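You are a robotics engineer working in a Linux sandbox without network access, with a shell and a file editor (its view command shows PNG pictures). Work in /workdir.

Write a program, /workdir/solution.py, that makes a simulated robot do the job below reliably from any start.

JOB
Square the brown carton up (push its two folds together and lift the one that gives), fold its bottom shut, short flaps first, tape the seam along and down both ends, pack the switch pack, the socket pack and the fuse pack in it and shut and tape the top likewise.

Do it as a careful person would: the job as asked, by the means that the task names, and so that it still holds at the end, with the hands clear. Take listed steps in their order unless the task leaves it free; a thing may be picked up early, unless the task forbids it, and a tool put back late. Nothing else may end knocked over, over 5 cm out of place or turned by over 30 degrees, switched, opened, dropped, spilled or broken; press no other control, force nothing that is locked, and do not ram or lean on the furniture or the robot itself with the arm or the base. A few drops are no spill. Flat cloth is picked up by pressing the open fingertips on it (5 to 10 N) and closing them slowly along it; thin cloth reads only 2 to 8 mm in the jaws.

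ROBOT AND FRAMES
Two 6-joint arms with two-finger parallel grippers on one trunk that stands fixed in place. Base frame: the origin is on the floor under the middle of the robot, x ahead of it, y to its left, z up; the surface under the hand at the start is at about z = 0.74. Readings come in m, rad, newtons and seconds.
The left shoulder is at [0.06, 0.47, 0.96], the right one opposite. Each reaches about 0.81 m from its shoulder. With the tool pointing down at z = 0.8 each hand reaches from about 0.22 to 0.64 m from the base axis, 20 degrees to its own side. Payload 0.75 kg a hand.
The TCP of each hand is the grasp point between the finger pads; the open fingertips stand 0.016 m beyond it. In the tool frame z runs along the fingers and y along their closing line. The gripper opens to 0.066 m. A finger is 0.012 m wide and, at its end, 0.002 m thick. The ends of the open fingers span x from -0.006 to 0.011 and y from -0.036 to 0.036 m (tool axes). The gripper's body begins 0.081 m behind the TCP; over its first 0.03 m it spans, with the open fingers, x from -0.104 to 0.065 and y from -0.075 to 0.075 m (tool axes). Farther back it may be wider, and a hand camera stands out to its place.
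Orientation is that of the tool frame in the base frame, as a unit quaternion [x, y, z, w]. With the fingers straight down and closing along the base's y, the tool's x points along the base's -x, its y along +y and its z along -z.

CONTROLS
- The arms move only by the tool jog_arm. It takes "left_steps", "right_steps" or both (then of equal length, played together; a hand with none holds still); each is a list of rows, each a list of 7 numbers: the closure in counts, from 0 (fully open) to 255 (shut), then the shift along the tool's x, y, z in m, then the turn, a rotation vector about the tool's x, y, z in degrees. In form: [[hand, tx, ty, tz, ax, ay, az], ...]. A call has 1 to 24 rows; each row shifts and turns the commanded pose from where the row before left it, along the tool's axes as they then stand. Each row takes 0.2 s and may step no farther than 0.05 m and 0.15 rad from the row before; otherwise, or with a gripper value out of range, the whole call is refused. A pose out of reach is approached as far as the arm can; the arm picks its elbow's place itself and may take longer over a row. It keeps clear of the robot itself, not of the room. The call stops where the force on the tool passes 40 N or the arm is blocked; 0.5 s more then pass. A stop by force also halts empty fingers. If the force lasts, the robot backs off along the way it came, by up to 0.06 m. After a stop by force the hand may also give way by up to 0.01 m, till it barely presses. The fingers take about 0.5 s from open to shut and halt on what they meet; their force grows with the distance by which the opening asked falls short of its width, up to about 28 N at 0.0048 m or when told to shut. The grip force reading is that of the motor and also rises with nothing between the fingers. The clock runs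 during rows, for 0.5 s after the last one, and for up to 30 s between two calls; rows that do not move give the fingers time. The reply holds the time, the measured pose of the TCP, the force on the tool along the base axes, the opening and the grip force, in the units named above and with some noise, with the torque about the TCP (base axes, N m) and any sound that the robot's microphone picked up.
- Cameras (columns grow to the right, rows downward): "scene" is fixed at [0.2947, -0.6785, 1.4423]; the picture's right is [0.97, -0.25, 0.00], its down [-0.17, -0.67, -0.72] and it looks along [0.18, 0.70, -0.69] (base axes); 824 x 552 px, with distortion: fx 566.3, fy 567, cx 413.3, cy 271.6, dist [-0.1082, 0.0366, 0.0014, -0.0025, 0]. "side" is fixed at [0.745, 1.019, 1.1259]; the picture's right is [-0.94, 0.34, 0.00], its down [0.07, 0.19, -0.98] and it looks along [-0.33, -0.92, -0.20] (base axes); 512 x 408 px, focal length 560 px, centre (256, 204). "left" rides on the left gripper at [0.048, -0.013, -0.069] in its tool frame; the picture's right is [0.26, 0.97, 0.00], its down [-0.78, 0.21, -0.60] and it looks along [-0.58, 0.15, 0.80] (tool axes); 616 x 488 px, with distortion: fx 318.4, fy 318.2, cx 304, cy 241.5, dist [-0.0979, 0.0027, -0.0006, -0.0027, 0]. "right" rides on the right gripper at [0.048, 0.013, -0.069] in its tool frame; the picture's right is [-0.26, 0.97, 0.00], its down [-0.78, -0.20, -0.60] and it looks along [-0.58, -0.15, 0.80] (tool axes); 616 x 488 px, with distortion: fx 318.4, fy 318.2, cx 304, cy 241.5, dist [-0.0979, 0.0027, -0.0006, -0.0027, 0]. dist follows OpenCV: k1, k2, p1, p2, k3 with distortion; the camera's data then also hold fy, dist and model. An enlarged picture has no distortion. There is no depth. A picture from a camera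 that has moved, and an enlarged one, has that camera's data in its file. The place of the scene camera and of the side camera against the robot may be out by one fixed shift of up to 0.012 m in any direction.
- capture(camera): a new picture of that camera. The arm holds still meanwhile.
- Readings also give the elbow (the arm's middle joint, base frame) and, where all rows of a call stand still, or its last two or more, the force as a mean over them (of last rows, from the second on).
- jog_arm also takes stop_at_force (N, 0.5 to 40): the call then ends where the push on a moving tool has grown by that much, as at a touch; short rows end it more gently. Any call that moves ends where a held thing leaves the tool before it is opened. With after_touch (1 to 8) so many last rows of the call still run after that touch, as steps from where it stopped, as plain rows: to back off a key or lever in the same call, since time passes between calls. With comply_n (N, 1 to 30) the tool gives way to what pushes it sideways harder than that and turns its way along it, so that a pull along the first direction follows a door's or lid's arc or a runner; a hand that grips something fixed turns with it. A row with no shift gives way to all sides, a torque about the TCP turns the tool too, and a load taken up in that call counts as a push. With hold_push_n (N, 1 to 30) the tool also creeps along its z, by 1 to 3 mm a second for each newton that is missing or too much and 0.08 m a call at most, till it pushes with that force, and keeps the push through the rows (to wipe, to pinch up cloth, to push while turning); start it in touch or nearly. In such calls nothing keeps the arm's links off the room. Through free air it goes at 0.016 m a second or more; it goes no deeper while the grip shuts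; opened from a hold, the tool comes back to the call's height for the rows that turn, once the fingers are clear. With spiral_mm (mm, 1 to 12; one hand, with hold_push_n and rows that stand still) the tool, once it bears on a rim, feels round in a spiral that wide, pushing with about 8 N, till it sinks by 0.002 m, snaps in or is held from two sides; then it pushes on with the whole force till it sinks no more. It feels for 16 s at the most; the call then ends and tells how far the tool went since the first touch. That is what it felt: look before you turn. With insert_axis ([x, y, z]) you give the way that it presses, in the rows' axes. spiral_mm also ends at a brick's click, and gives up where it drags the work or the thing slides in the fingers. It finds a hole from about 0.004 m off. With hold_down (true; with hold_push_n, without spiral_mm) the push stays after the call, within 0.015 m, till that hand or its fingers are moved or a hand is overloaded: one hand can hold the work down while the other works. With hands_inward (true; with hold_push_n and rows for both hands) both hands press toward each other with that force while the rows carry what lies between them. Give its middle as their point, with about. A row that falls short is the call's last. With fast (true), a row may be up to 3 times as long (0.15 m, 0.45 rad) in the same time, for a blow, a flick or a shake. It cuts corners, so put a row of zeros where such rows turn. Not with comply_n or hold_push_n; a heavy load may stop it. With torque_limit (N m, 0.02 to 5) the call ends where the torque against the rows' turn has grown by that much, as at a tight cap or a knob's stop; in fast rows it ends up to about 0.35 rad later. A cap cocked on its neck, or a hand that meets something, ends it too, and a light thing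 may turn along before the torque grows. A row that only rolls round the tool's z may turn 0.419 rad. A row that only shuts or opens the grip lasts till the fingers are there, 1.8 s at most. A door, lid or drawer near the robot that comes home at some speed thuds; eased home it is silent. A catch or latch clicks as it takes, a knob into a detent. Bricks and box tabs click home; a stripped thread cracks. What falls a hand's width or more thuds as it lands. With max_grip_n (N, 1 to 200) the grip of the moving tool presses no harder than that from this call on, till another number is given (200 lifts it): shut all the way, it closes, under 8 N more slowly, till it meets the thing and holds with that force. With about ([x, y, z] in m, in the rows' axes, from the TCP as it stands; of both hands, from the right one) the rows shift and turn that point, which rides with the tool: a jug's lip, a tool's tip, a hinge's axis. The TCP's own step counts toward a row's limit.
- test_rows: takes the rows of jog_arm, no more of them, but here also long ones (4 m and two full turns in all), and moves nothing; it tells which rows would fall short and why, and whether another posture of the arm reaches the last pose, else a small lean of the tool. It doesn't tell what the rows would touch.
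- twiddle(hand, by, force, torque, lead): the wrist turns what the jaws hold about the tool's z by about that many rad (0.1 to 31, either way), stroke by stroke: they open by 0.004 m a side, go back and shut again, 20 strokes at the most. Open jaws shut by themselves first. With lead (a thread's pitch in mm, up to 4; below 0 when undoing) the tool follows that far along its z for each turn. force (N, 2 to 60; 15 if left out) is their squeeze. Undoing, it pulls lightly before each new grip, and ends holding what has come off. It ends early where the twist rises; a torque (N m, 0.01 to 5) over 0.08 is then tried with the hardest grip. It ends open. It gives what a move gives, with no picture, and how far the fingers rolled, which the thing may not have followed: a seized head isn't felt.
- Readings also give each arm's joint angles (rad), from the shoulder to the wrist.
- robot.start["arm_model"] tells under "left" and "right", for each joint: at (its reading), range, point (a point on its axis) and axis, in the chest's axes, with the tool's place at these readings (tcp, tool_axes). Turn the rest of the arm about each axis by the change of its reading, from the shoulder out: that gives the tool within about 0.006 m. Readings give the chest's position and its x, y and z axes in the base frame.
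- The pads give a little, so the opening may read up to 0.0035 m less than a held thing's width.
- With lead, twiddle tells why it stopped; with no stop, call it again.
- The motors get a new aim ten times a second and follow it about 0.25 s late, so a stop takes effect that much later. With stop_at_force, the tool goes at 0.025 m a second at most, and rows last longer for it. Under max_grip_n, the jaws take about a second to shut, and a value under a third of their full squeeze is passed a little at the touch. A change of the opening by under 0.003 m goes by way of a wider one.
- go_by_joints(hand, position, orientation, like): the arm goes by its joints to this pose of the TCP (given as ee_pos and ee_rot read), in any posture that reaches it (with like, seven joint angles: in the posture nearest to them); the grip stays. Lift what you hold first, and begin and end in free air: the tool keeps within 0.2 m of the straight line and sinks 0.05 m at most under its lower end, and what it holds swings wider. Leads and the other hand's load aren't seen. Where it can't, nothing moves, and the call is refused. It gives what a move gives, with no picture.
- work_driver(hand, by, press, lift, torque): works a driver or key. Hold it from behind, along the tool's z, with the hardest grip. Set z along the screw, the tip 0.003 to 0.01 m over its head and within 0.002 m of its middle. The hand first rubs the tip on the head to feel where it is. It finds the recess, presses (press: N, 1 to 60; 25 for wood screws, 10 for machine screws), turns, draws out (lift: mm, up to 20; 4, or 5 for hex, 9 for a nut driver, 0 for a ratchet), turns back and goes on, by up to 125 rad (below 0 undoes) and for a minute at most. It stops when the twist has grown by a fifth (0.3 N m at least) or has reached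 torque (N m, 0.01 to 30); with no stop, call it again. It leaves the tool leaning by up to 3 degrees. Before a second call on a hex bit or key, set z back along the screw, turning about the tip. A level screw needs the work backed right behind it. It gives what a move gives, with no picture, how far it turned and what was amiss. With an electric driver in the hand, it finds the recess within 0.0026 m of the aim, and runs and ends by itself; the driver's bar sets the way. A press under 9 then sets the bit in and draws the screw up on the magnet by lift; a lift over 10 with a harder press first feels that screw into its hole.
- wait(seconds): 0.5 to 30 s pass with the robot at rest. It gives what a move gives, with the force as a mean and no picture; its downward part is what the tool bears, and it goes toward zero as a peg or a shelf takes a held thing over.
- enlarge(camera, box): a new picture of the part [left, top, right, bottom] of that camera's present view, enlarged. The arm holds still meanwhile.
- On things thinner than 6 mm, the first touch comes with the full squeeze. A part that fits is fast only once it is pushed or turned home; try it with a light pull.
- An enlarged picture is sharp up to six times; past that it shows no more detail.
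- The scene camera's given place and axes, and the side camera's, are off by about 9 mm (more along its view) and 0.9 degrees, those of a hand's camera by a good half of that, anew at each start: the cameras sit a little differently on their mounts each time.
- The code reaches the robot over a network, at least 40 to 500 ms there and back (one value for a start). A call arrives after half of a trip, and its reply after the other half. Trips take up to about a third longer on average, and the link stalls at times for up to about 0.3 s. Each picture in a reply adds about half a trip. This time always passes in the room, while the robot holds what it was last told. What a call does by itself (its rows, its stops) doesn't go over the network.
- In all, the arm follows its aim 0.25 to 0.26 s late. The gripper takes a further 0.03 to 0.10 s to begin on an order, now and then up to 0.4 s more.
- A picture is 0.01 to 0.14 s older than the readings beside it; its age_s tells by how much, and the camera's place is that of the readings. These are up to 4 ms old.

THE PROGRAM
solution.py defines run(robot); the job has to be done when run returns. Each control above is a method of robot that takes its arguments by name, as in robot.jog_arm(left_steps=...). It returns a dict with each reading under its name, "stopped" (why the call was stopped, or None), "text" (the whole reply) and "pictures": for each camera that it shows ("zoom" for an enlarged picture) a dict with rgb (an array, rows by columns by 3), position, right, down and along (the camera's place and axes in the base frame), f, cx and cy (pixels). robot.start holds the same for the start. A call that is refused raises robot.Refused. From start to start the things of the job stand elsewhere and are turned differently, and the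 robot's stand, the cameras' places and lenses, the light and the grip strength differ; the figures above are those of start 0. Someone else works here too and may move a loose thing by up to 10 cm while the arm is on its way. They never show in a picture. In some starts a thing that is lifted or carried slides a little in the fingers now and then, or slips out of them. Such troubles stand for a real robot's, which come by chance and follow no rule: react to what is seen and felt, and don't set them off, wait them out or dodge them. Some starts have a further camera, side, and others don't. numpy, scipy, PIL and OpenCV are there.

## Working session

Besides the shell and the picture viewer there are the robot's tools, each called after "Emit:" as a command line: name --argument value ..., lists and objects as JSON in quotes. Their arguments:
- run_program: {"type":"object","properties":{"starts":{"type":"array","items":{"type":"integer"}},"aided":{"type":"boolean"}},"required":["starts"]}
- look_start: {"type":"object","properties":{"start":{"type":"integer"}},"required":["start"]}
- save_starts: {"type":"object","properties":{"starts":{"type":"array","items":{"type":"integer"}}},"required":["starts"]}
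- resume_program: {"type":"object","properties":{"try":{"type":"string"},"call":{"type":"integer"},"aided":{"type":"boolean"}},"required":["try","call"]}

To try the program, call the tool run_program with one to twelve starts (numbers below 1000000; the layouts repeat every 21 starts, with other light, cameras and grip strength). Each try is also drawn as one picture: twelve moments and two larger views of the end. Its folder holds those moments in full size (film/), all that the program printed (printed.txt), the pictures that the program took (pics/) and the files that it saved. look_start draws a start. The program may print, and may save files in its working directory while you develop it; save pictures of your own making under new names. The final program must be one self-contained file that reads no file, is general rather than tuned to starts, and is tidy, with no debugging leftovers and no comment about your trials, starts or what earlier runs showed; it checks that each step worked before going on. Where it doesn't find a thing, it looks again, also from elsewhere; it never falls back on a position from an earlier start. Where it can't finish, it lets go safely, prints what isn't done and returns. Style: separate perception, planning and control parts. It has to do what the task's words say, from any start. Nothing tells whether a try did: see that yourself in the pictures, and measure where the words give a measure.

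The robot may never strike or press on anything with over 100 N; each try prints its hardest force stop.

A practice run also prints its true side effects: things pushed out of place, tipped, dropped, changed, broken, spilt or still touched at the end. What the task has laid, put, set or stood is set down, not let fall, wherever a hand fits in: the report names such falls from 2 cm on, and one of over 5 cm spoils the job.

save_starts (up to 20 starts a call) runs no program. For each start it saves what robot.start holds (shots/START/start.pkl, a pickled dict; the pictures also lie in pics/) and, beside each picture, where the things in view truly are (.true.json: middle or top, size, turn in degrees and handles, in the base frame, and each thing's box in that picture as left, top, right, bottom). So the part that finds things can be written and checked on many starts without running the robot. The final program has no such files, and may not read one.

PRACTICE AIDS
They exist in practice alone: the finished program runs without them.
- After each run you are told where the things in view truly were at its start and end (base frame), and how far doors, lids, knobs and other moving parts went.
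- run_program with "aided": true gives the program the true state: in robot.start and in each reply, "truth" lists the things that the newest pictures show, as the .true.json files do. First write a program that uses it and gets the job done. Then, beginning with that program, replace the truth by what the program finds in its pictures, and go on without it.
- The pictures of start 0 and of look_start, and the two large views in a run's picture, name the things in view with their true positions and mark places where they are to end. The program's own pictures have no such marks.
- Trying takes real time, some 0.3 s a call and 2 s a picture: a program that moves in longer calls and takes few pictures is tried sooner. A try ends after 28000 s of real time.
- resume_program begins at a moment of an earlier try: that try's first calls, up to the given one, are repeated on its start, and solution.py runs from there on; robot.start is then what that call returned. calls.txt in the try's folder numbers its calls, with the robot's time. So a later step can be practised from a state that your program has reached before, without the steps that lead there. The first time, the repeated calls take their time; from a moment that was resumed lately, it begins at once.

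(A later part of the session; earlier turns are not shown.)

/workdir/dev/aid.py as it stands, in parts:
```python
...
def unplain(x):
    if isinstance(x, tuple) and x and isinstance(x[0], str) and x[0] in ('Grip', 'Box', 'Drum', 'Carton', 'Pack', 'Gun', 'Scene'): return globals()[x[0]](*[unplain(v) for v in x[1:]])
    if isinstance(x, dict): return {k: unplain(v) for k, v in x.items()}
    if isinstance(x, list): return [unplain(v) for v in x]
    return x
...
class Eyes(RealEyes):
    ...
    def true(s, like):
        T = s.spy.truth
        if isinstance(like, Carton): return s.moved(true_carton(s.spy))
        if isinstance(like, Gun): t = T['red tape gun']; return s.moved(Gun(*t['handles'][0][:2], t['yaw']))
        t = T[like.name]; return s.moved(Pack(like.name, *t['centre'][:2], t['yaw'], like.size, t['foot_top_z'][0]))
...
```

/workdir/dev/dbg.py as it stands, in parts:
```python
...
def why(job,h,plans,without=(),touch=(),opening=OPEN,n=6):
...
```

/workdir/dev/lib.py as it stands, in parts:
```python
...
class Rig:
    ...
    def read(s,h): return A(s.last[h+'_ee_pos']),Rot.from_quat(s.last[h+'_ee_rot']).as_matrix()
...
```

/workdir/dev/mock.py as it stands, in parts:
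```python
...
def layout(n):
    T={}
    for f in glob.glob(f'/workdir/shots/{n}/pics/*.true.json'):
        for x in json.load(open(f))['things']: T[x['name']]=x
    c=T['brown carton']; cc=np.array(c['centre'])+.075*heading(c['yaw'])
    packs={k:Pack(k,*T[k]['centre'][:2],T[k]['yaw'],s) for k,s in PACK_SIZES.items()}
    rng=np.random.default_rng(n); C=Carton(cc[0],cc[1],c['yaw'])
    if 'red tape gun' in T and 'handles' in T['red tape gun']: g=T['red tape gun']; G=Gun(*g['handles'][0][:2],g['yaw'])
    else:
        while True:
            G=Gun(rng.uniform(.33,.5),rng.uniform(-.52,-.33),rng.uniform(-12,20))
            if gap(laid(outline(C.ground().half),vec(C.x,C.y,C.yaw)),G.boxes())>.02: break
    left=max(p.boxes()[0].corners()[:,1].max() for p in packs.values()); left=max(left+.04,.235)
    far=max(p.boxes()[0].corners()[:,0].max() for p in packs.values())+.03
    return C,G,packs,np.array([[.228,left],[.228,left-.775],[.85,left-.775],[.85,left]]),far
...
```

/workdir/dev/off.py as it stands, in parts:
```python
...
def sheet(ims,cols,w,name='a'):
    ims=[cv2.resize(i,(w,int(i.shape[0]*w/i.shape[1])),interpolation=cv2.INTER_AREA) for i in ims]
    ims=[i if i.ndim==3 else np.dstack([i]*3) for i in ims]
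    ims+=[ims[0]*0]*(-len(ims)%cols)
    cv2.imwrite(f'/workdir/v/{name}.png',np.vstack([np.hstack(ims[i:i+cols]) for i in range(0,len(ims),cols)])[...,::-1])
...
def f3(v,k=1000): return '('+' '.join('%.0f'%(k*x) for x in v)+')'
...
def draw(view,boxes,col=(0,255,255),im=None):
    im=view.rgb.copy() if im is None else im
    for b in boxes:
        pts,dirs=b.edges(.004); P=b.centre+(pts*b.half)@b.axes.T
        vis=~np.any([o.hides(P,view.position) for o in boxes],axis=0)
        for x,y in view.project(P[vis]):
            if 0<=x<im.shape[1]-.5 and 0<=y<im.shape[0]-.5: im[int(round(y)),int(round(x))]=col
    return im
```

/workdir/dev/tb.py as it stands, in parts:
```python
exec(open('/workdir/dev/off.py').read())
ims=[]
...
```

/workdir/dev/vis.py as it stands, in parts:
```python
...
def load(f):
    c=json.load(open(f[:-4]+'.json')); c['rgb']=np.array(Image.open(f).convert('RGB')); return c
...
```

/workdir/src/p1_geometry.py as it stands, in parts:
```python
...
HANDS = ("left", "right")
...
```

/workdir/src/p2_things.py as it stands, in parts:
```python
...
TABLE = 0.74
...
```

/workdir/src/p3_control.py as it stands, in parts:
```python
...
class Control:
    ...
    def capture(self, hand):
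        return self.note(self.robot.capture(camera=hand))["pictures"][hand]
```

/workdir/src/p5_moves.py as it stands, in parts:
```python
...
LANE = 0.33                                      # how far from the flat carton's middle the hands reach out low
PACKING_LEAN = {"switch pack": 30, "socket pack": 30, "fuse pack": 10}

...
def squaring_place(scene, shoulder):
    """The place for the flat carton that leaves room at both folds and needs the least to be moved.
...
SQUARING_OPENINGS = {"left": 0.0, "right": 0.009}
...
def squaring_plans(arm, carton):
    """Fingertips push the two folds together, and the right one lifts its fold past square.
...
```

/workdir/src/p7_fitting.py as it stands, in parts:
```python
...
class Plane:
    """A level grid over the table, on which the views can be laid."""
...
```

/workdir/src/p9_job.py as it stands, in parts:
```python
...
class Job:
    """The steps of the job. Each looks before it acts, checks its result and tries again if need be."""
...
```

```bash
cd /workdir && for r in 23 25; do grep -v "capt\|TEXT" runs/074_start$r/log.txt | sed -n '/== 1/,$p' | cut -c1-200; done
```

```text
== 1 square the carton up @41 61s (478 -228 746) y-66 h-0 u0 c2 (0 -0 0 0)
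42 t120 jog_ begin_alone:2049<slide R24(578 -262 868) F(-10 -5 -1) w66 | (478 -228 746) y-66 h-0 u0 c2 (0 -0 0 0)
43 t122 jog_ begin_alone:2049<slide R4(470 -188 823) F(-10 -7 1) w66 | (478 -228 746) y-66 h-0 u0 c2 (0 -0 0 0)
44 t123 go_b begin_alone:2049<slide R0(469 -193 813) F(1 1 2) w66 | (478 -228 746) y-66 h-0 u0 c2 (0 -0 0 0)
45 t125 jog_ slide:2057<make_room R4(468 -194 760) F(2 2 2) w66 | (478 -228 746) y-66 h-0 u0 c2 (0 -0 0 0)
46 t127 jog_ slide:2058<make_room R4(467 -195 752) F(-4 -2 19) w66 | (478 -228 746) y-66 h-0 u0 c2 (0 -0 0 0)
47 t129 jog_ slide:2060<make_room R6(445 -183 752) F(10 1 8) w66 | (447 -215 746) y-69 h-0 u0 c2 (0 -0 0 0)
48 t132 jog_ slide:2061<make_room R8(441 -178 811) F(-0 1 -6) w66 | (443 -214 746) y-69 h-0 u0 c2 (0 -0 0 0)
49 t134 jog_ look:1860<find_carton R10(487 -362 1010) F(-1 0 -6) w66 | (443 -214 746) y-69 h-0 u0 c2 (0 -0 0 0)
50 t140 jog_ look:1860<find_carton L24(306 -78 967) F(-2 4 2) w66 | (443 -214 746) y-69 h-0 u0 c2 (0 -0 0 0)
51 t141 jog_ look:1860<find_carton L1(306 -78 967) F(-1 3 3) w66 | (443 -214 746) y-69 h-0 u0 c2 (0 -0 0 0)
53 see carton n2 q[0.96] 1s err (-0 0) -0.4 c0 (0 0 -0 0) 
54 t146 jog_ begin_alone:2049<slide R8(434 -175 811) F(1 2 3) w66 | (442 -214 746) y-69 h-0 u0 c2 (0 -0 0 0)
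55 t148 jog_ slide:2057<make_room R4(436 -175 758) F(2 0 3) w66 | (442 -214 746) y-69 h-0 u0 c2 (0 -0 0 0)
56 t150 jog_ slide:2058<make_room R4(434 -177 752) F(4 4 19) w66 | (442 -214 746) y-69 h-0 u0 c2 (0 -0 0 0)
57 t152 jog_ slide:2060<make_room R5(446 -180 752) F(-11 -3 14) w66 | (447 -216 746) y-74 h-0 u0 c2 (0 -0 0 0)
58 t154 jog_ slide:2061<make_room R8(449 -188 810) F(-0 -1 -5) w66 | (451 -223 746) y-75 h-0 u-0 c2 (0 -0 0 0)
59 t157 jog_ look:1860<find_carton R11(371 -351 1011) F(6 3 3) w66 | (451 -223 746) y-75 h-0 u-0 c2 (0 -0 0 0)
60 t159 jog_ look:1860<find_carton L3(313 -85 973) F(-3 8 1) w66 | (451 -223 746) y-75 h-0 u-0 c2 (0 -0 0 0)
62 see carton n2 q[0.8] 1s err (-2 2) -0.0 c0 (0 0 -0 0) 
63 t164 jog_ begin_alone:2049<slide R9(446 -182 813) F(-8 -7 0) w66 | (450 -222 746) y-75 h-0 u-0 c2 (0 -0 0 0)
64 t166 jog_ slide:2057<make_room R4(446 -182 758) F(2 1 2) w66 | (450 -222 746) y-75 h-0 u-0 c2 (0 -0 0 0)
65 t167 jog_ slide:2058<make_room R4(445 -183 752) F(0 1 18) w65 | (450 -222 746) y-75 h-0 u-0 c2 (0 -0 0 0)
66 t169 jog_ slide:2060<make_room R5(446 -180 752) F(-2 -3 14) w66 | (450 -222 746) y-75 h-0 u-0 c2 (0 -0 0 0)
67 t172 jog_ slide:2061<make_room R8(444 -179 810) F(0 -0 -5) w66 | (449 -223 746) y-75 h-0 u-0 c2 (0 -0 0 0)
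68 t175 jog_ look:1860<find_carton R11(339 -321 1012) F(6 4 2) w66 | (449 -223 746) y-75 h-0 u-0 c2 (0 -0 0 0)
69 t177 jog_ look:1860<find_carton L3(309 -82 970) F(3 -10 -3) w66 | (449 -223 746) y-75 h-0 u-0 c2 (0 -0 0 0)
71 see carton n2 q[0.91] 1s err (-0 -0) -0.2 c0 (0 0 -0 0) 
72 t182 jog_ begin_alone:2049<slide R9(446 -186 812) F(-9 -6 1) w66 | (449 -223 746) y-75 h-0 u-0 c2 (0 -0 0 0)
73 t183 jog_ slide:2057<make_room R4(447 -184 758) F(2 2 2) w66 | (449 -223 746) y-75 h-0 u-0 c2 (0 -0 0 0)
74 t185 jog_ slide:2058<make_room R4(445 -186 752) F(-2 -1 18) w66 | (449 -223 746) y-75 h-0 u-0 c2 (0 -0 0 0)
75 t187 jog_ slide:2060<make_room R5(448 -181 752) F(2 -1 15) w66 | (448 -223 746) y-75 h-0 u-0 c2 (0 -0 0 0)
76 t189 jog_ slide:2061<make_room R8(444 -183 810) F(-0 -1 -5) w66 | (445 -226 746) y-76 h-0 u0 c2 (0 -0 0 0)
77 t193 jog_ look:1860<find_carton R11(321 -299 1013) F(5 5 2) w66 | (445 -226 746) y-76 h-0 u0 c2 (0 -0 0 0)
78 t196 jog_ look:1860<find_carton L10(344 -60 973) F(-0 0 -5) w66 | (445 -226 746) y-76 h-0 u0 c2 (0 -0 0 0)
80 see carton n2 q[0.69] 1s err (-1 0) -0.5 c0 (0 0 -0 0) 
TROUBLE Failure('the hands cannot both reach their places') [('square', 2133), ('push_folds', 2144), ('both', 2027), ('pair', 716)]
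end @80 (445 -226 746) y-76 h-0 u0 c2 (0 -0 0 0)
81 t203 jog_ withdraw:2512 L23(429 465 1478) F(6 -3 4) w0 | (445 -226 746) y-76 h-0 u0 c2 (0 -0 0 0)
82 t205 jog_ withdraw:2512 R8(474 -372 1190) F(-1 1 -4) w10 | (445 -226 746) y-76 h-0 u0 c2 (0 -0 0 0)
== 1 square the carton up @41 61s (426 -113 746) y-73 h-0 u0 c2 (0 -0 0 0)
42 t105 jog_ begin_alone:2049<slide R24(590 -171 898) F(-11 -7 -2) w66 | (426 -113 746) y-73 h-0 u-0 c2 (0 -0 0 0)
43 t107 jog_ begin_alone:2049<slide R6(417 -68 826) F(-9 -8 -0) w66 | (426 -113 746) y-73 h-0 u-0 c2 (0 -0 0 0)
44 t108 go_b begin_alone:2049<slide R0(414 -74 813) F(2 1 3) w66 | (426 -113 746) y-73 h-0 u-0 c2 (0 -0 0 0)
45 t109 jog_ slide:2057<make_room R4(415 -74 760) F(2 2 3) w66 | (426 -113 746) y-73 h-0 u-0 c2 (0 -0 0 0)
46 t111 jog_ slide:2058<make_room R4(413 -76 752) F(-6 -6 17) w66 | (426 -113 746) y-73 h-0 u-0 c2 (0 -0 0 0)
47 t112 jog_ slide:2060<make_room R6(392 -75 753) F(9 4 8) w66 | (392 -113 746) y-77 h-0 u0 c2 (0 -0 0 0)
48 t115 jog_ slide:2061<make_room R8(386 -71 810) F(-0 -0 -5) w66 | (385 -109 746) y-78 h-0 u0 c2 (0 -0 0 0)
49 t117 jog_ look:1860<find_carton R10(463 -239 1003) F(-0 -1 -5) w66 | (385 -109 746) y-78 h-0 u0 c2 (0 -0 0 0)
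50 t123 jog_ look:1860<find_carton L23(243 37 974) F(0 -0 4) w66 | (385 -109 746) y-78 h-0 u0 c2 (0 -0 0 0)
52 see carton n2 q[0.78] 1s err (0 1) -0.0 c1 (0 0 -0 0) 
53 t126 jog_ begin_alone:2049<slide R8(374 -68 813) F(1 1 3) w66 | (385 -109 746) y-78 h-0 u0 c2 (0 -0 0 0)
54 t128 jog_ slide:2057<make_room R4(376 -67 759) F(1 2 3) w66 | (385 -109 746) y-78 h-0 u0 c2 (0 -0 0 0)
55 t129 jog_ slide:2058<make_room R4(375 -68 753) F(-2 -2 18) w66 | (385 -109 746) y-78 h-0 u0 c2 (0 -0 0 0)
56 t131 jog_ slide:2060<make_room R5(389 -69 752) F(-10 -10 17) w66 | (389 -107 746) y-81 h-0 u0 c2 (0 -0 0 0)
57 t133 jog_ slide:2061<make_room R8(393 -72 809) F(-1 -1 -4) w66 | (389 -107 746) y-81 h-0 u0 c2 (0 -0 0 0)
58 t136 jog_ look:1860<find_carton R10(428 -249 1004) F(10 5 1) w66 | (389 -107 746) y-81 h-0 u0 c2 (0 -0 0 0)
59 t137 jog_ look:1860<find_carton L3(242 41 978) F(2 -7 -3) w66 | (389 -107 746) y-81 h-0 u0 c2 (0 -0 0 0)
61 see carton n2 q[0.8] 1s err (0 0) -0.2 c0 (0 0 -0 0) 
62 t140 jog_ begin_alone:2049<slide R8(380 -64 813) F(-8 -9 1) w66 | (389 -107 746) y-81 h-0 u0 c2 (0 -0 0 0)
63 t142 jog_ slide:2057<make_room R4(381 -65 759) F(1 2 3) w66 | (389 -107 746) y-81 h-0 u0 c2 (0 -0 0 0)
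64 t143 jog_ slide:2058<make_room R4(379 -67 752) F(0 -0 19) w66 | (389 -107 746) y-81 h-0 u0 c2 (0 -0 0 0)
65 t145 jog_ slide:2060<make_room R5(391 -66 752) F(-9 -6 17) w66 | (392 -104 746) y-85 h-0 u0 c2 (0 -0 0 0)
66 t147 jog_ slide:2061<make_room R8(396 -70 810) F(1 -0 -5) w66 | (392 -105 746) y-85 h-0 u0 c2 (0 -0 0 0)
67 t150 jog_ look:1860<find_carton R10(430 -247 1003) F(10 5 3) w66 | (392 -105 746) y-85 h-0 u0 c2 (0 -0 0 0)
68 t151 jog_ look:1860<find_carton L3(246 43 978) F(-1 -7 -0) w66 | (392 -105 746) y-85 h-0 u0 c2 (0 -0 0 0)
70 see carton n2 q[0.8] 1s err (-1 -1) -0.2 c0 (0 0 -0 0) 
71 t155 jog_ begin_alone:2049<slide R8(384 -63 812) F(-8 -10 0) w66 | (392 -105 746) y-85 h-0 u0 c2 (0 -0 0 0)
72 t156 go_b begin_alone:2049<slide R0(390 -65 812) F(5 5 -1) w66 | (392 -105 746) y-85 h-0 u0 c2 (0 -0 0 0)
73 t157 jog_ slide:2057<make_room R4(389 -67 760) F(1 0 3) w66 | (392 -105 746) y-85 h-0 u0 c2 (0 -0 0 0)
74 t158 jog_ slide:2058<make_room R4(388 -68 752) F(-3 -3 17) w66 | (392 -105 746) y-85 h-0 u0 c2 (0 -0 0 0)
75 t160 jog_ slide:2060<make_room R4(393 -71 753) F(10 5 9) w66 | (391 -105 746) y-85 h-0 u0 c2 (0 -0 0 0)
76 t162 jog_ slide:2061<make_room R8(384 -65 811) F(1 1 -5) w66 | (384 -102 746) y-84 h-0 u0 c2 (0 -0 0 0)
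77 t165 jog_ look:1860<find_carton R10(423 -248 1004) F(10 6 3) w66 | (384 -102 746) y-84 h-0 u0 c2 (0 -0 0 0)
78 t166 jog_ look:1860<find_carton L3(239 45 977) F(3 -6 -3) w66 | (384 -102 746) y-84 h-0 u0 c2 (0 -0 0 0)
80 see carton n2 q[0.77] 1s err (2 1) -0.5 c1 (0 0 -0 0) 
TROUBLE Failure('the hands cannot both reach their places') [('square', 2133), ('push_folds', 2144), ('both', 2027), ('pair', 716)]
end @80 (384 -102 746) y-84 h-0 u0 c2 (0 -0 0 0)
81 t172 jog_ withdraw:2512 L21(439 474 1470) F(-0 -0 -5) w0 | (384 -102 746) y-84 h-0 u0 c2 (0 -0 0 0)
82 t174 jog_ withdraw:2512 R8(460 -331 1190) F(6 2 6) w10 | (384 -102 746) y-84 h-0 u0 c2 (0 -0 0 0)
```

Emit:
save_starts --starts '[21,22,23,24,25,26,27,28,29,30,31,32,33,34,35,36,37,38,39,40]'

```text
shots/21: start.pkl, pics/000_scene.true.json, pics/000_right.true.json, pics/000_left.true.json, pics/000_side.true.json
shots/22: start.pkl, pics/000_scene.true.json, pics/000_right.true.json, pics/000_left.true.json, pics/000_side.true.json
shots/23: start.pkl, pics/000_scene.true.json, pics/000_right.true.json, pics/000_left.true.json, pics/000_side.true.json
shots/24: start.pkl, pics/000_scene.true.json, pics/000_right.true.json, pics/000_left.true.json, pics/000_side.true.json
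shots/25: start.pkl, pics/000_scene.true.json, pics/000_right.true.json, pics/000_left.true.json, pics/000_side.true.json
shots/26: start.pkl, pics/000_scene.true.json, pics/000_right.true.json, pics/000_left.true.json, pics/000_side.true.json
shots/27: start.pkl, pics/000_scene.true.json, pics/000_right.true.json, pics/000_left.true.json, pics/000_side.true.json
shots/28: start.pkl, pics/000_scene.true.json, pics/000_right.true.json, pics/000_left.true.json, pics/000_side.true.json
shots/29: start.pkl, pics/000_scene.true.json, pics/000_right.true.json, pics/000_left.true.json, pics/000_side.true.json
shots/30: start.pkl, pics/000_scene.true.json, pics/000_right.true.json, pics/000_left.true.json, pics/000_side.true.json
shots/31: start.pkl, pics/000_scene.true.json, pics/000_right.true.json, pics/000_left.true.json, pics/000_side.true.json
shots/32: start.pkl, pics/000_scene.true.json, pics/000_right.true.json, pics/000_left.true.json, pics/000_side.true.json
shots/33: start.pkl, pics/000_scene.true.json, pics/000_right.true.json, pics/000_left.true.json, pics/000_side.true.json
shots/34: start.pkl, pics/000_scene.true.json, pics/000_right.true.json, pics/000_left.true.json, pics/000_side.true.json
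shots/35: start.pkl, pics/000_scene.true.json, pics/000_right.true.json, pics/000_left.true.json, pics/000_side.true.json
shots/36: start.pkl, pics/000_scene.true.json, pics/000_right.true.json, pics/000_left.true.json, pics/000_side.true.json
shots/37: start.pkl, pics/000_scene.true.json, pics/000_right.true.json, pics/000_left.true.json, pics/000_side.true.json
shots/38: start.pkl, pics/000_scene.true.json, pics/000_right.true.json, pics/000_left.true.json, pics/000_side.true.json
shots/39: start.pkl, pics/000_scene.true.json, pics/000_right.true.json, pics/000_left.true.json, pics/000_side.true.json
shots/40: start.pkl, pics/000_scene.true.json, pics/000_right.true.json, pics/000_left.true.json, pics/000_side.true.json
```

```bash
cd /workdir && cat > dev/tops.py <<'E'
exec(open('/workdir/dev/off.py').read())
import json
ims=[]
for n in list(range(20))+list(range(21,41)):
    st=pickle.load(open(f'shots/{n}/start.pkl','rb')); p=st['pictures']['scene']
    P=Plane(TABLE,0.005,(0.1,-0.7),(1.0,0.45)).points
    R=np.column_stack([p[k] for k in ('right','down','along')]); loc=(P-np.array(p['position']))@R
    K=np.array([[p['f'],0,p['cx']],[0,p.get('fy',p['f']),p['cy']],[0,0,1]])
    px=cv2.projectPoints(loc.reshape(-1,3),np.zeros(3),np.zeros(3),K,np.array(p.get('dist',[0]*5),float))[0].reshape(*P.shape[:2],2).astype(np.float32)
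    im=cv2.remap(np.ascontiguousarray(p['rgb'][...,:3]),px,None,cv2.INTER_LINEAR)
    for x in (.2,.3): im[::4,int(round((x-.1)/.005))]=(255,255,0)
    im=np.ascontiguousarray(np.transpose(im,(1,0,2))[::-1,::-1]); cv2.putText(im,str(n),(5,20),0,.7,(0,255,255),2); ims.append(im)
    T={}
    for f in glob.glob(f'shots/{n}/pics/*.true.json'):
        for x in json.load(open(f))['things']: T[x['name']]={**T.get(x['name'],{}),**x}
    print(n,*[f3(T[k]['centre'][:2])+'%.0f'%T[k]['yaw'] if k in T and 'centre' in T[k] else '-' for k in ('brown carton','switch pack','socket pack','fuse pack','red tape gun')])
sheet(ims,8,230)
E
python3 dev/tops.py
```

```text
0 (276 -46)-81 (319 161)91 (468 131)-50 (557 -43)97 -
1 (306 -127)-64 (352 118)29 (492 94)74 (589 18)-109 (459 -463)8
2 (447 -160)-66 (461 164)-152 (637 156)-32 (525 36)87 -
3 (441 -16)-81 (394 199)-23 (609 167)-26 (633 -70)108 (430 -377)-2
4 (404 -41)-73 (312 188)-50 (485 178)89 (597 166)28 -
5 (375 -30)-90 (316 207)-83 (467 208)126 (605 85)81 -
6 (482 26)-111 (360 249)145 (512 232)-3 (684 210)-39 -
7 (371 -64)-77 (320 227)-6 (502 205)-76 (667 234)73 -
8 (392 -45)-90 (325 151)-132 (500 174)172 (576 73)143 -
9 (409 -151)-84 (350 55)62 (497 69)126 (611 -133)96 -
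10 (418 -162)-107 (312 76)-93 (423 83)76 (536 95)-155 -
11 (431 -31)-110 (415 175)-99 (676 199)5 (656 91)-177 (535 -358)-8
12 (345 39)-90 (257 225)121 (490 264)-150 (582 66)154 (509 -348)5
13 (315 -94)-74 (381 132)96 (524 126)-124 (595 -111)-54 -
14 (422 -93)-86 (364 114)-40 (512 140)134 (654 108)-80 -
15 (373 -151)-87 (343 49)-156 (600 36)21 (458 89)-103 (503 -471)12
16 (307 -133)-85 (241 68)128 (392 76)-18 (602 -170)92 (443 -465)16
17 (357 -8)-79 (311 213)-65 (501 269)165 (559 78)-102 (425 -323)2
18 (402 -21)-75 (401 191)82 (656 198)28 (544 170)-80 -
19 (363 -89)-87 (452 159)-175 (610 132)118 (630 -96)72 -
21 (276 -46)-81 (319 161)91 (468 131)-50 (557 -43)97 -
22 (306 -127)-64 (352 118)29 (492 94)74 (589 18)-109 -
23 (447 -160)-66 (461 164)-152 (637 156)-32 (525 36)87 -
24 (441 -16)-81 (394 199)-23 (609 167)-26 (633 -70)108 (430 -377)-2
25 (404 -41)-73 (311 188)-50 (485 178)89 (597 167)28 -
26 (375 -30)-90 (316 207)-83 (467 208)126 (605 85)81 -
27 (482 26)-111 (360 249)145 (512 232)-3 (684 210)-39 -
28 (371 -64)-77 (320 227)-6 (502 205)-76 (667 234)73 -
29 (392 -45)-90 (325 151)-132 (500 174)172 (576 73)143 -
30 (409 -151)-84 (349 55)62 (497 69)126 (611 -133)96 -
31 (418 -162)-107 (312 76)-93 (423 84)76 (536 96)-155 -
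32 (431 -31)-110 (415 175)-99 (676 199)5 (656 91)-177 -
33 (345 39)-90 (257 225)121 (490 264)-150 (582 66)154 (509 -348)5
34 (315 -94)-74 (381 132)96 (524 126)-124 (595 -111)-54 -
35 (422 -93)-86 (364 114)-40 (511 140)134 (654 108)-80 -
36 (373 -151)-87 (343 49)-156 (600 36)21 (458 89)-103 -
37 (307 -133)-85 (241 68)128 (392 76)-18 (602 -170)92 (443 -465)16
38 (357 -8)-79 (311 213)-65 (501 269)165 (559 78)-102 (425 -323)2
39 (402 -21)-75 (401 191)82 (656 198)28 (544 170)-80 -
40 (363 -89)-87 (452 158)-175 (611 132)118 (630 -96)72 -
```

View /workdir/v/a.png

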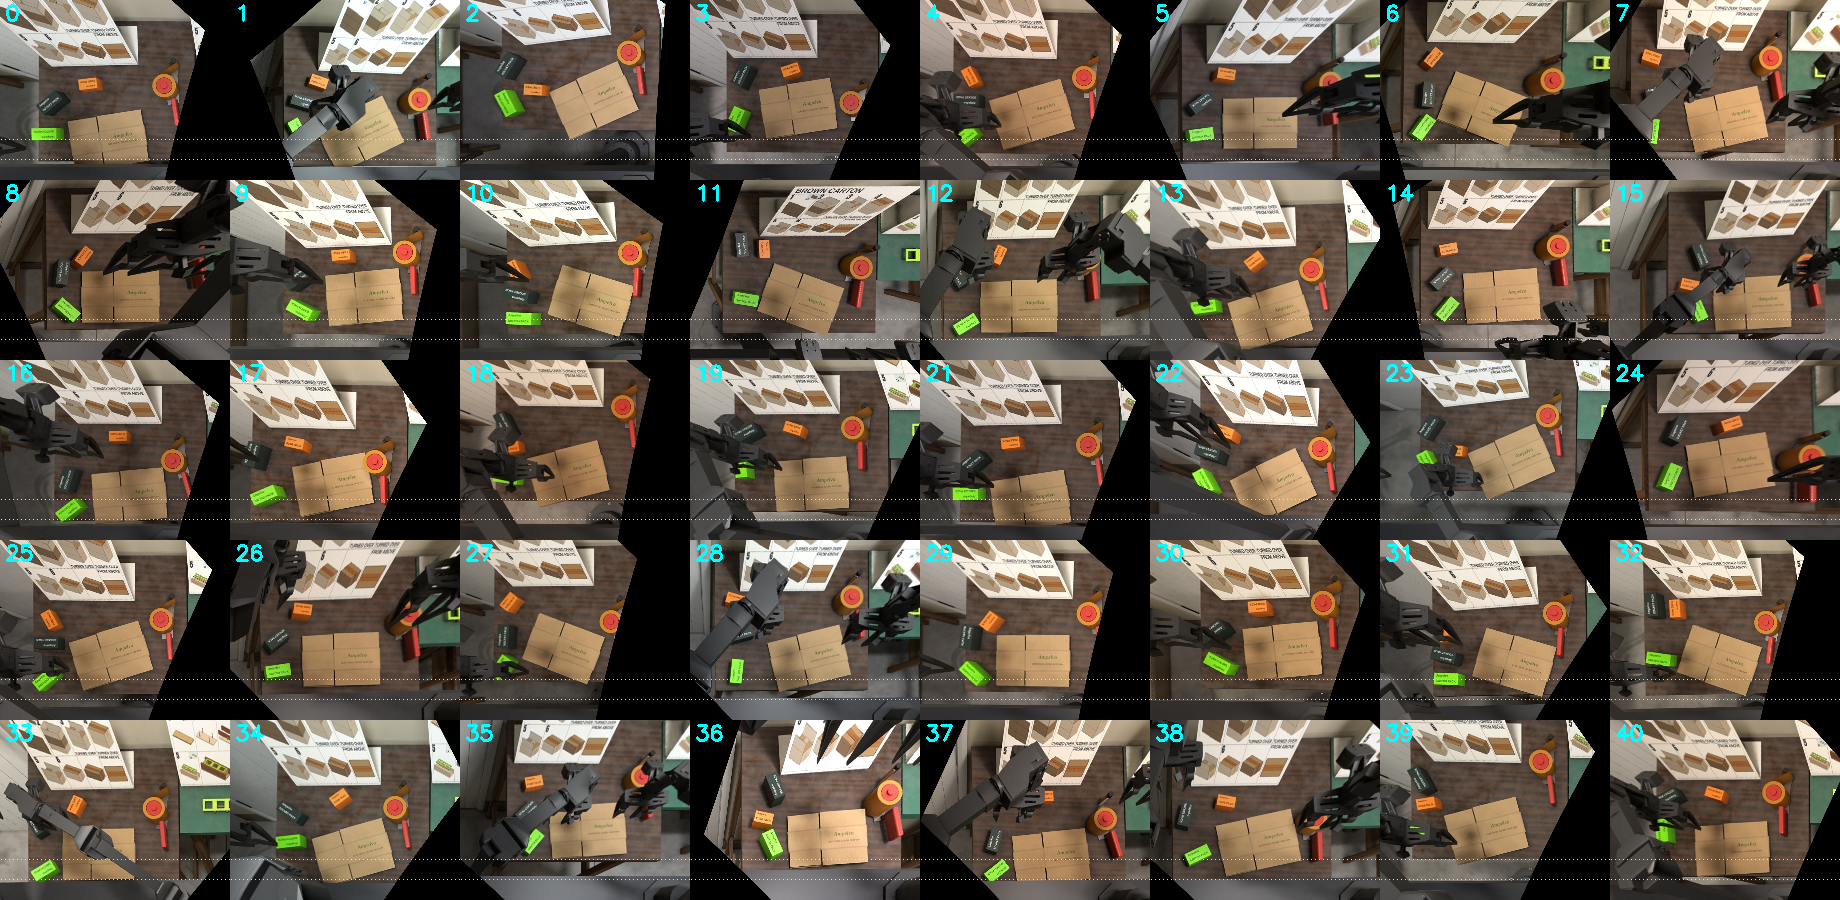

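```bash
cd /workdir && cat dev/grid.py dev/dbg.py dev/mall.sh; nproc; sed -n 1,308p src/p1_geometry.py | sed -n 130,308p
```

```text
exec(open('/workdir/dev/dbg.py').read())
job=upto(12,7); S=job.scene; C=S.carton; arm=job.arms['right']; S.gun=replace(S.gun,y=-.6); packs=S.packs; S.packs={}
def m(f):
    try: r=f()
    except Failure: return ' --'
    if not r: return ' --'
    r=r.values() if isinstance(r,dict) else [r]
    return '%3d'%(100*min(joint_margin(p.path).min() for p in r))
def tape(c):
    worst=1
    for d in ((0,0,0),(-.008,-.02,0),(0,-0.005,0),(.012,-.02,0)):
        p=taping_plan(c,GUN_GRIP); P,T=interpolate([x for s in p.stages for x in s]); P=P+c.axes@vec(*d)
        worst=min(worst,max(np.nan_to_num(joint_margin(arm.joints(P,T,f)).min(),nan=-1) for f in (False,True)))
    return '%3d'%(100*worst) if worst>0 else ' --'
def sw(c,long,goal):
    S.carton=c; return m(lambda:job.both(lambda a:flap_plans(a,c,long,goal),[f"carton upper flap {k}" for k in ((2,3) if long else (0,1))],("carton",),(0,0),-.012))
def place(c,name):
    S.carton=c; p=packs[name]; return '%3d'%sum(job.placing(p,pack_slots(S,p),g) is not None for g,_ in pack_grips(p))
print('yaw dx dy | shortB longB tapeB turn splS splL sw so fu shortT tuck longT tapeT')
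for yaw in map(int,sys.argv[1:]):
  for dx,dy in ((0,0),(0,15),(0,30),(0,45),(-15,15),(15,15)):
    c=replace(C,x=.38+dx/1000,y=-.09+dy/1000,yaw=yaw); b=replace(c,lower=OPEN_FLAPS,upper=OPEN_FLAPS); o=[sw(b,False,158),sw(replace(b,upper=(88,88,0,0)),True,94),tape(b)]
    S.carton=b2=replace(b,upper=SHUT_FLAPS); g=replace(c,upper=OPEN_FLAPS)
    o+=[max(m(lambda:job.both(lambda a:turning_plans(a,b2,g,r),("carton",),(),(0,OPEN),-.008)) for r in (180,-180))]
    o+=[sw(g,False,-105),sw(replace(c,upper=(-60,-60,0,0)),True,-34)]+[place(c,n) for n in PACK_SIZES]+[sw(c,False,104)]
    S.carton=t=replace(c,upper=(58,60,-17,-15)); o+=[m(lambda:job.both(lambda a:tucking_plans(a,t),[f"carton upper flap {k}" for k in (0,1,3)],("carton",),(0,OPEN),-.015)),sw(replace(c,upper=(88,77,-17,22)),True,94),tape(c)]
    print('%3d %3d %3d |'%(yaw,dx,dy),*o,flush=True)
__name__='x'
exec(open('/workdir/dev/mock.py').read())
Control,Eyes=MControl,MEyes
def upto(n,k):
    global N; N=n; job=Job(FakeRobot)
    for name,f in job.steps()[:k]: f()
    return job
def why(job,h,plans,without=(),touch=(),opening=OPEN,n=6):
    arm=job.arms[h]; out=[]; boxes=job.scene.boxes(without)
    for i,p in enumerate(plans):
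        P,T=interpolate([x for s in p.stages for x in s])
        for fl in (False,True):
            q=arm.joints(P,T,fl); m=joint_margin(q); k=m.argmin(); jump=np.nanmax(np.abs(np.diff(q,axis=0)),initial=0)
            g=[(job.planner.clearance(h,q,[b] if b else [],opening,touch).min(),b.name if b else 'table') for b in [None]+boxes]; g=min(g,key=lambda x:x[0])
            kk=job.planner.clearance(h,q,boxes,opening,touch).argmin()
            out.append((min(m.min(),.6-jump),i,fl,k,len(q),q[k],g,kk))
    out.sort(key=lambda o:-o[0])
    for o in out[:n]: print(h,'m %.2f'%o[0],o[1:5],o[5],'gap %.3f'%o[6][0],o[6][1],o[7])
#!/bin/bash
cd /workdir; export OMP_NUM_THREADS=1
python3 dev/mock.py 0 1 2 3 4 5 6 7 8 9 > /tmp/m1.txt 2>&1 & python3 dev/mock.py 10 11 12 13 14 15 16 17 18 19 > /tmp/m2.txt 2>&1; wait
cat /tmp/m1.txt /tmp/m2.txt | python3 -c "
import sys,re
for part in sys.stdin.read().split('== layout ')[1:]:
    L=part.splitlines(); print(L[0],'slides',sum('slide l' in l or 'slide r' in l for l in L),L[-1][:150])
"
2
            directions += [direction] * 4 * count
        return np.array(points), np.array(directions)

    def core(self):
        """Half sizes of a box that lies just inside."""
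        return self.half - 0.0004

    def hides(self, points, eye):
        start = (points - self.centre) @ self.axes
        way = (eye - self.centre) @ self.axes - start + 1e-9
        near, far = (-self.core() - start) / way, (self.core() - start) / way
        enter, leave = np.minimum(near, far).max(-1), np.maximum(near, far).min(-1)
        return (enter < leave) & (leave > 0) & (enter < 1)

    def distance(self, points):
        """Signed distance of points from the surface."""
        over = np.abs((points - self.centre) @ self.axes) - self.half
        return np.linalg.norm(np.maximum(over, 0), axis=-1) + np.minimum(over.max(-1), 0)

    def placed(self, origin, axes):
        return type(self)(self.name, origin + axes @ self.centre, axes @ self.axes, self.half)

    def grown(self, margin):
        return replace(self, half=self.half + margin)


class Drum(Box):
    """The cylinder about z that fills a box."""

    def corners(self):
        return self.centre + (self.edges(self.half[0] / 3)[0] * self.half) @ self.axes.T

    def edges(self, spacing):
        angles = np.linspace(0, 360, int(2 * math.pi * self.half[0] / spacing), endpoint=False)
        rim = np.column_stack([cos(angles), sin(angles), 0 * angles])
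        return np.vstack([rim - Z, rim + Z]), np.tile(np.cross(Z, rim), (2, 1))

    def core(self):
        return self.half * vec(0.78, 0.78, 1) - 0.0004

    def distance(self, points):
        local = (points - self.centre) @ self.axes
        over = np.stack([np.hypot(local[..., 0], local[..., 1]), np.abs(local[..., 2])], -1) - self.half[1:]
        return np.linalg.norm(np.maximum(over, 0), axis=-1) + np.minimum(over.max(-1), 0)


def block(name, low, high):
    low, high = vec(*low), vec(*high)
    return Box(name, (low + high) / 2, np.eye(3), np.abs(high - low) / 2)


# ======================================================================================
# Model of the robot
# ======================================================================================

HANDS = ("left", "right")
OPEN = 0.066
TIP = vec(0.002, 0, 0.016)                       # middle of the fingertips, from the TCP
TIP_WIDTH, TIP_THICKNESS = 0.012, 0.002
UPPER_ARM, FOREARM, HAND = math.hypot(0.3, 0.06), 0.3, 0.2
ELBOW_BEND = math.atan2(0.06, 0.3)
JOINT_RANGE = np.array([[-3.054, 3.054], [-1.815, 1.2217], [0.035, 3.107],
                        [-3.054, 3.054], [-1.8326, 2.199], [-3.054, 3.054]])
PLATFORM = block("platform", (-0.4, -0.75, 0.6), (0.172, 0.75, 0.832))

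# Spheres (x, y, z, radius) in the tool's frame; a finger's y counts from its pad.
FINGER_SPHERES = np.array([[0.002, 0.002, 0.010, 0.007], [0.002, 0.003, -0.003, 0.009],
                           [0.000, 0.005, -0.020, 0.013], [0.000, 0.006, -0.040, 0.018],
                           [0.000, 0.006, -0.064, 0.024]])
BODY_SPHERES = np.array([[0, -0.066, -0.089, 0.012], [0, 0.066, -0.089, 0.012],
                         [0, -0.052, -0.098, 0.022], [0, 0.052, -0.098, 0.022],
                         [0, -0.018, -0.102, 0.027], [0, 0.018, -0.102, 0.027],
                         [0, 0, -0.135, 0.038], [0, 0, -0.17, 0.036], [0, 0, -0.205, 0.04],
                         [-0.048, 0, -0.135, 0.02], [-0.084, 0, -0.129, 0.03],
                         [0.053, 0.014, -0.082, 0.016], [0.036, 0.01, -0.105, 0.014]])
FINGERS = 2 * len(FINGER_SPHERES)                # the first spheres of an arm are its fingers


def other(hand):
    return HANDS[1 - HANDS.index(hand)]


class Arm:
    """Kinematics of one arm. Joint angles are as read; offsets and seat make poses true."""

    def __init__(self, hand):
        self.hand = hand
        self.mirror = -1 if hand == "left" else 1
        self.shoulder = vec(0.06, -0.47 * self.mirror, 0.96)
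        self.offsets = np.zeros(6)
        self.seat = (np.zeros(3), np.eye(3))     # shift and turn of the whole arm on the trunk
        self.camera = None                       # (position, axes) in the tool's frame
        self.load = (0.0, np.zeros(3))           # mass held, and its centre in the tool's frame
        self.held = np.zeros((0, 4))             # spheres of what is held, in the tool's frame

    def chain(self, q):
        """Elbow, wrist and the frames after joints 1, 3, 4 and 6."""
        base = axis_turns(2, self.mirror * q[..., 0])
        elbow = self.shoulder + UPPER_ARM * (base @ axis_turns(1, q[..., 1] + ELBOW_BEND))[..., 2]
        fore = base @ axis_turns(1, q[..., 1] + q[..., 2])
        rolled = fore @ axis_turns(2, self.mirror * q[..., 3])
        tool = rolled @ axis_turns(1, q[..., 4]) @ axis_turns(2, self.mirror * q[..., 5])
        return elbow, elbow + FOREARM * fore[..., 2], base, fore, rolled, tool

    def read_pose(self, q):
        """The TCP's pose as the robot reckons it."""
        _, wrist, *_, tool = self.chain(q)
        return wrist + HAND * tool[..., 2], tool

    def seated(self, points):
        return self.shoulder + self.seat[0] + (points - self.shoulder) @ self.seat[1].T

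    def pose(self, q, at=TIP):
        """The true pose of the fingertips, or of another point of the tool."""
        point, tool = self.read_pose(q + self.offsets)
        return self.seated(point + tool @ at), self.seat[1] @ tool

    def read_joints(self, point, tool, flipped):
        """Inverse of read_pose; NaN where the pose is out of reach."""
        reach = point - HAND * tool[..., 2] - self.shoulder
        azimuth = np.arctan2(reach[..., 1], reach[..., 0])
        cosine = ((reach ** 2).sum(-1) - UPPER_ARM ** 2 - FOREARM ** 2) / (2 * UPPER_ARM * FOREARM)
        bend = np.arccos(np.where(np.abs(cosine) < 1, cosine, np.nan))
        lift = (np.arctan2(np.hypot(reach[..., 0], reach[..., 1]), reach[..., 2])
                - np.arctan2(FOREARM * np.sin(bend), UPPER_ARM + FOREARM * cosine))
        rest = np.swapaxes(axis_turns(2, azimuth) @ axis_turns(1, lift + bend), -1, -2) @ tool
        sign = np.where(flipped, -1, 1)
        return np.stack([self.mirror * azimuth, lift - ELBOW_BEND, bend + ELBOW_BEND,
                         self.mirror * np.arctan2(sign * rest[..., 1, 2], sign * rest[..., 0, 2]),
                         sign * np.arccos(np.clip(rest[..., 2, 2], -1, 1)),
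                         self.mirror * np.arctan2(sign * rest[..., 2, 1], -sign * rest[..., 2, 0])], -1)

    def joints(self, point, tool, flipped):
        """Inverse of pose."""
        point, tool = self.shoulder + (point - self.shoulder - self.seat[0]) @ self.seat[1], self.seat[1].T @ tool
        return wrap(self.read_joints(point - tool @ TIP, tool, flipped) - self.offsets, 2 * math.pi)

    def torques(self, q, push):
        """Torques on each joint: that of gravity, and that which a push of the fingertips brings."""
        elbow, wrist, base, fore, rolled, tool = self.chain(q)
        axes = [self.mirror * Z, base[:, 1], base[:, 1], self.mirror * fore[:, 2], rolled[:, 1],
                self.mirror * tool[:, 2]]
        pivots = [self.shoulder, self.shoulder, elbow, wrist, wrist, wrist]
        masses = [(1, 0.8, self.shoulder + 0.68 * (elbow - self.shoulder)),
                  (2, 0.32, elbow + 0.35 * (wrist - elbow)), (3, 0.41, elbow + 0.85 * (wrist - elbow)),
                  (4, 0.12, wrist + 0.04 * tool[:, 2]), (5, 0.6, wrist + tool @ vec(-0.01, 0, 0.1)),
                  (5, self.load[0], wrist + tool @ (HAND * Z + self.load[1]))]
        moments = [sum(mass * (centre - pivot) for link, mass, centre in masses if link >= j)
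                   for j, pivot in enumerate(pivots)]
        levers = wrist + tool @ (HAND * Z + TIP) - np.array(pivots)
        return (np.array([9.81 * np.cross(Z, np.array(moments)), np.cross(push, levers)]) * np.array(axes)).sum(-1)

    def spheres(self, q, opening=OPEN):
        """Centres and radii of spheres that cover fingers, hand, forearm, upper arm and load."""
        elbow, wrist, *_, tool = self.chain(q + self.offsets)
        finger = FINGER_SPHERES + vec(0, opening / 2, 0, 0)
        local = np.vstack([finger, finger * vec(1, -1, 1, 1), BODY_SPHERES * vec(1, self.mirror, 1, 1), self.held])
        hand = (wrist + HAND * tool[..., 2])[..., None, :] + local[:, :3] @ np.swapaxes(tool, -1, -2)
        share = np.linspace(0, 0.84, 6)[:, None]
        fore = elbow[..., None, :] + (wrist - elbow)[..., None, :] * share
        upper = elbow[..., None, :] + (self.shoulder - elbow)[..., None, :] * share[1:5]
        radii = np.r_[local[:, 3], 0.06, 0.04, 0.035, 0.05, 0.05, 0.035, [0.04] * 4]
        return self.seated(np.concatenate([hand, fore, upper], -2)), radii

    def within_reach(self, point, tool, reach=0.578):
        """The tool, leant about its fingertips toward the shoulder as far as reach demands."""
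        home = self.shoulder + self.seat[0] - point
        for _ in range(90):
            if np.linalg.norm(home + (HAND + TIP[2]) * tool[:, 2]) <= reach:
                break
            tool = turn(unit(np.cross(-tool[:, 2], home)), 0.6) @ tool
        return tool


def joint_margin(q):
    """How far each posture is from joint limits and from the wrist's and elbow's dead points."""
    margin = np.minimum(q - JOINT_RANGE[:, 0], JOINT_RANGE[:, 1] - q).min(-1)
    margin = np.minimum(margin, np.minimum(np.abs(q[..., 4]) - 0.1, q[..., 2] - 0.5))
    return np.nan_to_num(margin, nan=-1.0)
```

```bash
cd /workdir && sed -i 's/  for dx,dy in ((0,0),(0,15),(0,30),(0,45),(-15,15),(15,15)):/  for dx,dy in eval(os.environ.get("D","((0,0),(0,15),(0,30),(0,45),(-15,15),(15,15))")):/' dev/grid.py && export OMP_NUM_THREADS=1 D="[(dx,dy) for dx in (20,40,60) for dy in (-15,10,35)]"; (python3 dev/grid.py -40 -48 > /tmp/g1.txt &  python3 dev/grid.py -56 -64 > /tmp/g2.txt; wait); cat /tmp/g1.txt /tmp/g2.txt | grep -v "held still\|slide"
```

```text
yaw dx dy | shortB longB tapeB turn splS splL sw so fu shortT tuck longT tapeT
-40  20 -15 |  29  16  54  20  25  30   6   8   0  25  24  15  32
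-40  20  10 |  28  18  36  19  25  47  14  22   0  22  24  18  31
-40  20  35 |  28  20  11  19  26  53  22  36   6  18  24  21  31
-40  40 -15 |  29  19  52  16  25  37   4   4   0  26  24  18  34
-40  40  10 |  28  20  34  15  21  49  12  16   0  23  24  20  33
-40  40  35 |  28  22   9  15  26  43  20  32   2  18  24  24  34
-40  60 -15 |  28  21  50  12  27  29   0   0   0  26  25  21  37
-40  60  10 |  28  22  32  12  23  46   6   8   0  23  24  23  36
-40  60  35 |  28  24   4  10  20  46  14  22   0  19  22  26  37
-48  20 -15 |  30  18  21   7  40  46   8  10   0  15  19  16  25
-48  20  10 |  30  21  --   9  31  45  16  24   2  13  15  20  14
-48  20  35 |  29  25  --  11  30  40  22  36  10  11  11  24  --
-48  40 -15 |  29  18  18   6  30  37   4   4   0  12  18  18  27
-48  40  10 |  28  21  --  13  30  49  12  16   0   9  13  21  15
-48  40  35 |  28  25  --  12  25  43  20  32   4   7   9  26  --
-48  60 -15 |  28  19  14   9  15  30   2   2   0  17  18  20  29
-48  60  10 |  28  22  --  12  23  44   8  10   0   6  12  23  14
-48  60  35 |  28  26  --  16  25  47  14  22   0   4   7  27  --
yaw dx dy | shortB longB tapeB turn splS splL sw so fu shortT tuck longT tapeT
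-56  20 -15 |  33  27  --  22  36  39   8   8   0  14   6  23  --
-56  20  10 |  30  28  --  21  32  48  16  16   0  12  32  16  --
-56  20  35 |  30  35  --  21  28  43  22  22   2   8  30  20  --
-56  40 -15 |  28  25  --  20  38  29   4   4   0   7   7  23  --
-56  40  10 |  29  28  --  24  34  44  12  12   0  12  29  27  --
-56  40  35 |  29  30  --  22  30  46  20  20   0  10  24  18  --
-56  60 -15 |  30  25  --  23  34  29   2   2   0  17   8  24  --
-56  60  10 |  29  29  --  21  30  32   8   8   0  15   2  28  --
-56  60  35 |  28  30  --  19  24  48  16  16   0  12  24  17  --
-64  20 -15 |  33  29  --  36  37  29   8  10   0  17   3  26  --
-64  20  10 |  49  29  --  35  33  43  16  24   2   3  37  29  --
-64  20  35 |  43  30  --  33  31  45  22  36  10   6  32  33  --
-64  40 -15 |  30  29  --  31  39  29   4   4   0  20   7  23  --
-64  40  10 |  38  29  --  30  36  30  12  16   0   6   4  27  --
-64  40  35 |  29  29  --  18  33  46  20  32   4   9   3  31  --
-64  60 -15 |  30  28  --  25  36  28   2   2   0  20  10  21  --
-64  60  10 |  29  28  --  24  39  29   8  10   0   9   8  26  --
-64  60  35 |  29  30  --  21  36  33  14  22   0  12   7  30  --
```

```bash
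cd /workdir && cat >> dev/dbg.py <<'E'
def real(path):
    """a mock job in the state of a recorded perception call or step"""
    d=pickle.load(open(glob.glob('/workdir/runs/'+path)[-1] if '*' in path else '/workdir/runs/'+path,'rb')); job=Job(FakeRobot); job.scene.__dict__.update(unplain(d['scene']).__dict__)
    for h in HANDS: a=job.arms[h]; a.offsets,a.seat,a.camera,_=d['arms'][h]
    got=unplain(d.get('got'))
    if isinstance(got,Carton): job.scene.carton=got
    if 'work' in d: job.work=unplain(d['work'])
    return job
E
cat > /tmp/a.py <<'E'
exec(open('/workdir/dev/dbg.py').read())
for r in ('074_start23','074_start25'):
    job=real(r+'/see080_carton.pkl'); c=job.scene.carton; print(c, job.scene.gun, squaring_place(job.scene,job.arms['left'].shoulder))
    for h in HANDS: why(job,h,squaring_plans(job.arms[h],c),('carton',),('table',),SQUARING_OPENINGS[h],3)
E
OMP_NUM_THREADS=1 python3 /tmp/a.py
```

```text
Carton(x=np.float64(0.451369498467743), y=np.float64(-0.22591641783811622), yaw=np.float64(-76.10895981514217), lying=True, corner=2.0, upper=(0.0, 0.0, 0.0, 0.0), lower=(0.0, 0.0, 0.0, 0.0)) Gun(x=np.float64(0.571699608207486), y=np.float64(-0.4648896546353369), yaw=np.float64(7.837751606542777)) Carton(x=np.float64(0.441369498467743), y=np.float64(-0.22591641783811622), yaw=np.float64(-88.0), lying=True, corner=2.0, upper=(0.0, 0.0, 0.0, 0.0), lower=(0.0, 0.0, 0.0, 0.0))
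left m 0.23 (3, False, np.int64(14), 23) [0.901 0.992 1.202 0.955 0.389 0.429] gap 0.012 table 15
left m 0.20 (0, True, np.int64(18), 23) [ 0.889  0.937  1.347 -1.764 -0.296 -0.005] gap 0.012 table 17
left m 0.17 (1, True, np.int64(16), 25) [ 0.841  1.055  1.084 -2.095 -0.579  0.51 ] gap 0.012 table 19
right m 0.47 (1, False, np.int64(4), 27) [-0.107  0.752  1.568  0.538  1.109 -0.671] gap -0.009 gun handle 4
right m 0.42 (0, True, np.int64(0), 27) [-0.118  0.624  1.578 -2.635 -1.184 -0.613] gap -0.009 gun handle 4
right m 0.17 (0, False, np.int64(24), 27) [0.243 0.401 1.677 0.563 1.16  2.88 ] gap -0.009 gun handle 4
Carton(x=np.float64(0.3859131106582804), y=np.float64(-0.10112602565298727), yaw=np.float64(-84.4914285106265), lying=True, corner=2.553265442707657, upper=(0.0, 0.0, 0.0, 0.0), lower=(0.0, 0.0, 0.0, 0.0)) Gun(x=np.float64(0.4608825069866), y=np.float64(-0.40858782987059594), yaw=np.float64(4.375264717700883)) Carton(x=np.float64(0.3859131106582804), y=np.float64(-0.10112602565298727), yaw=np.float64(-96.0), lying=True, corner=2.553265442707657, upper=(0.0, 0.0, 0.0, 0.0), lower=(0.0, 0.0, 0.0, 0.0))
left m 0.33 (1, True, np.int64(6), 25) [ 0.769  0.627  1.862 -2.204 -0.429  0.015] gap -0.013 switch pack 19
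left m 0.33 (0, True, np.int64(12), 23) [ 0.77   0.646  1.856 -2.02  -0.426 -0.157] gap -0.016 switch pack 18
left m 0.30 (4, False, np.int64(6), 25) [0.761 0.632 1.85  0.926 0.401 0.021] gap -0.012 switch pack 19
right m 0.54 (1, False, np.int64(6), 27) [ 0.198  0.536  2.047  0.89   0.703 -0.582] gap 0.006 gun handle 6
right m 0.54 (0, True, np.int64(23), 27) [ 0.55   0.283  1.819 -2.51  -0.891  0.135] gap 0.006 gun handle 6
right m -5.63 (0, False, np.int64(20), 27) [0.418 0.222 1.911 0.647 0.932 3.137] gap 0.006 gun handle 6
```

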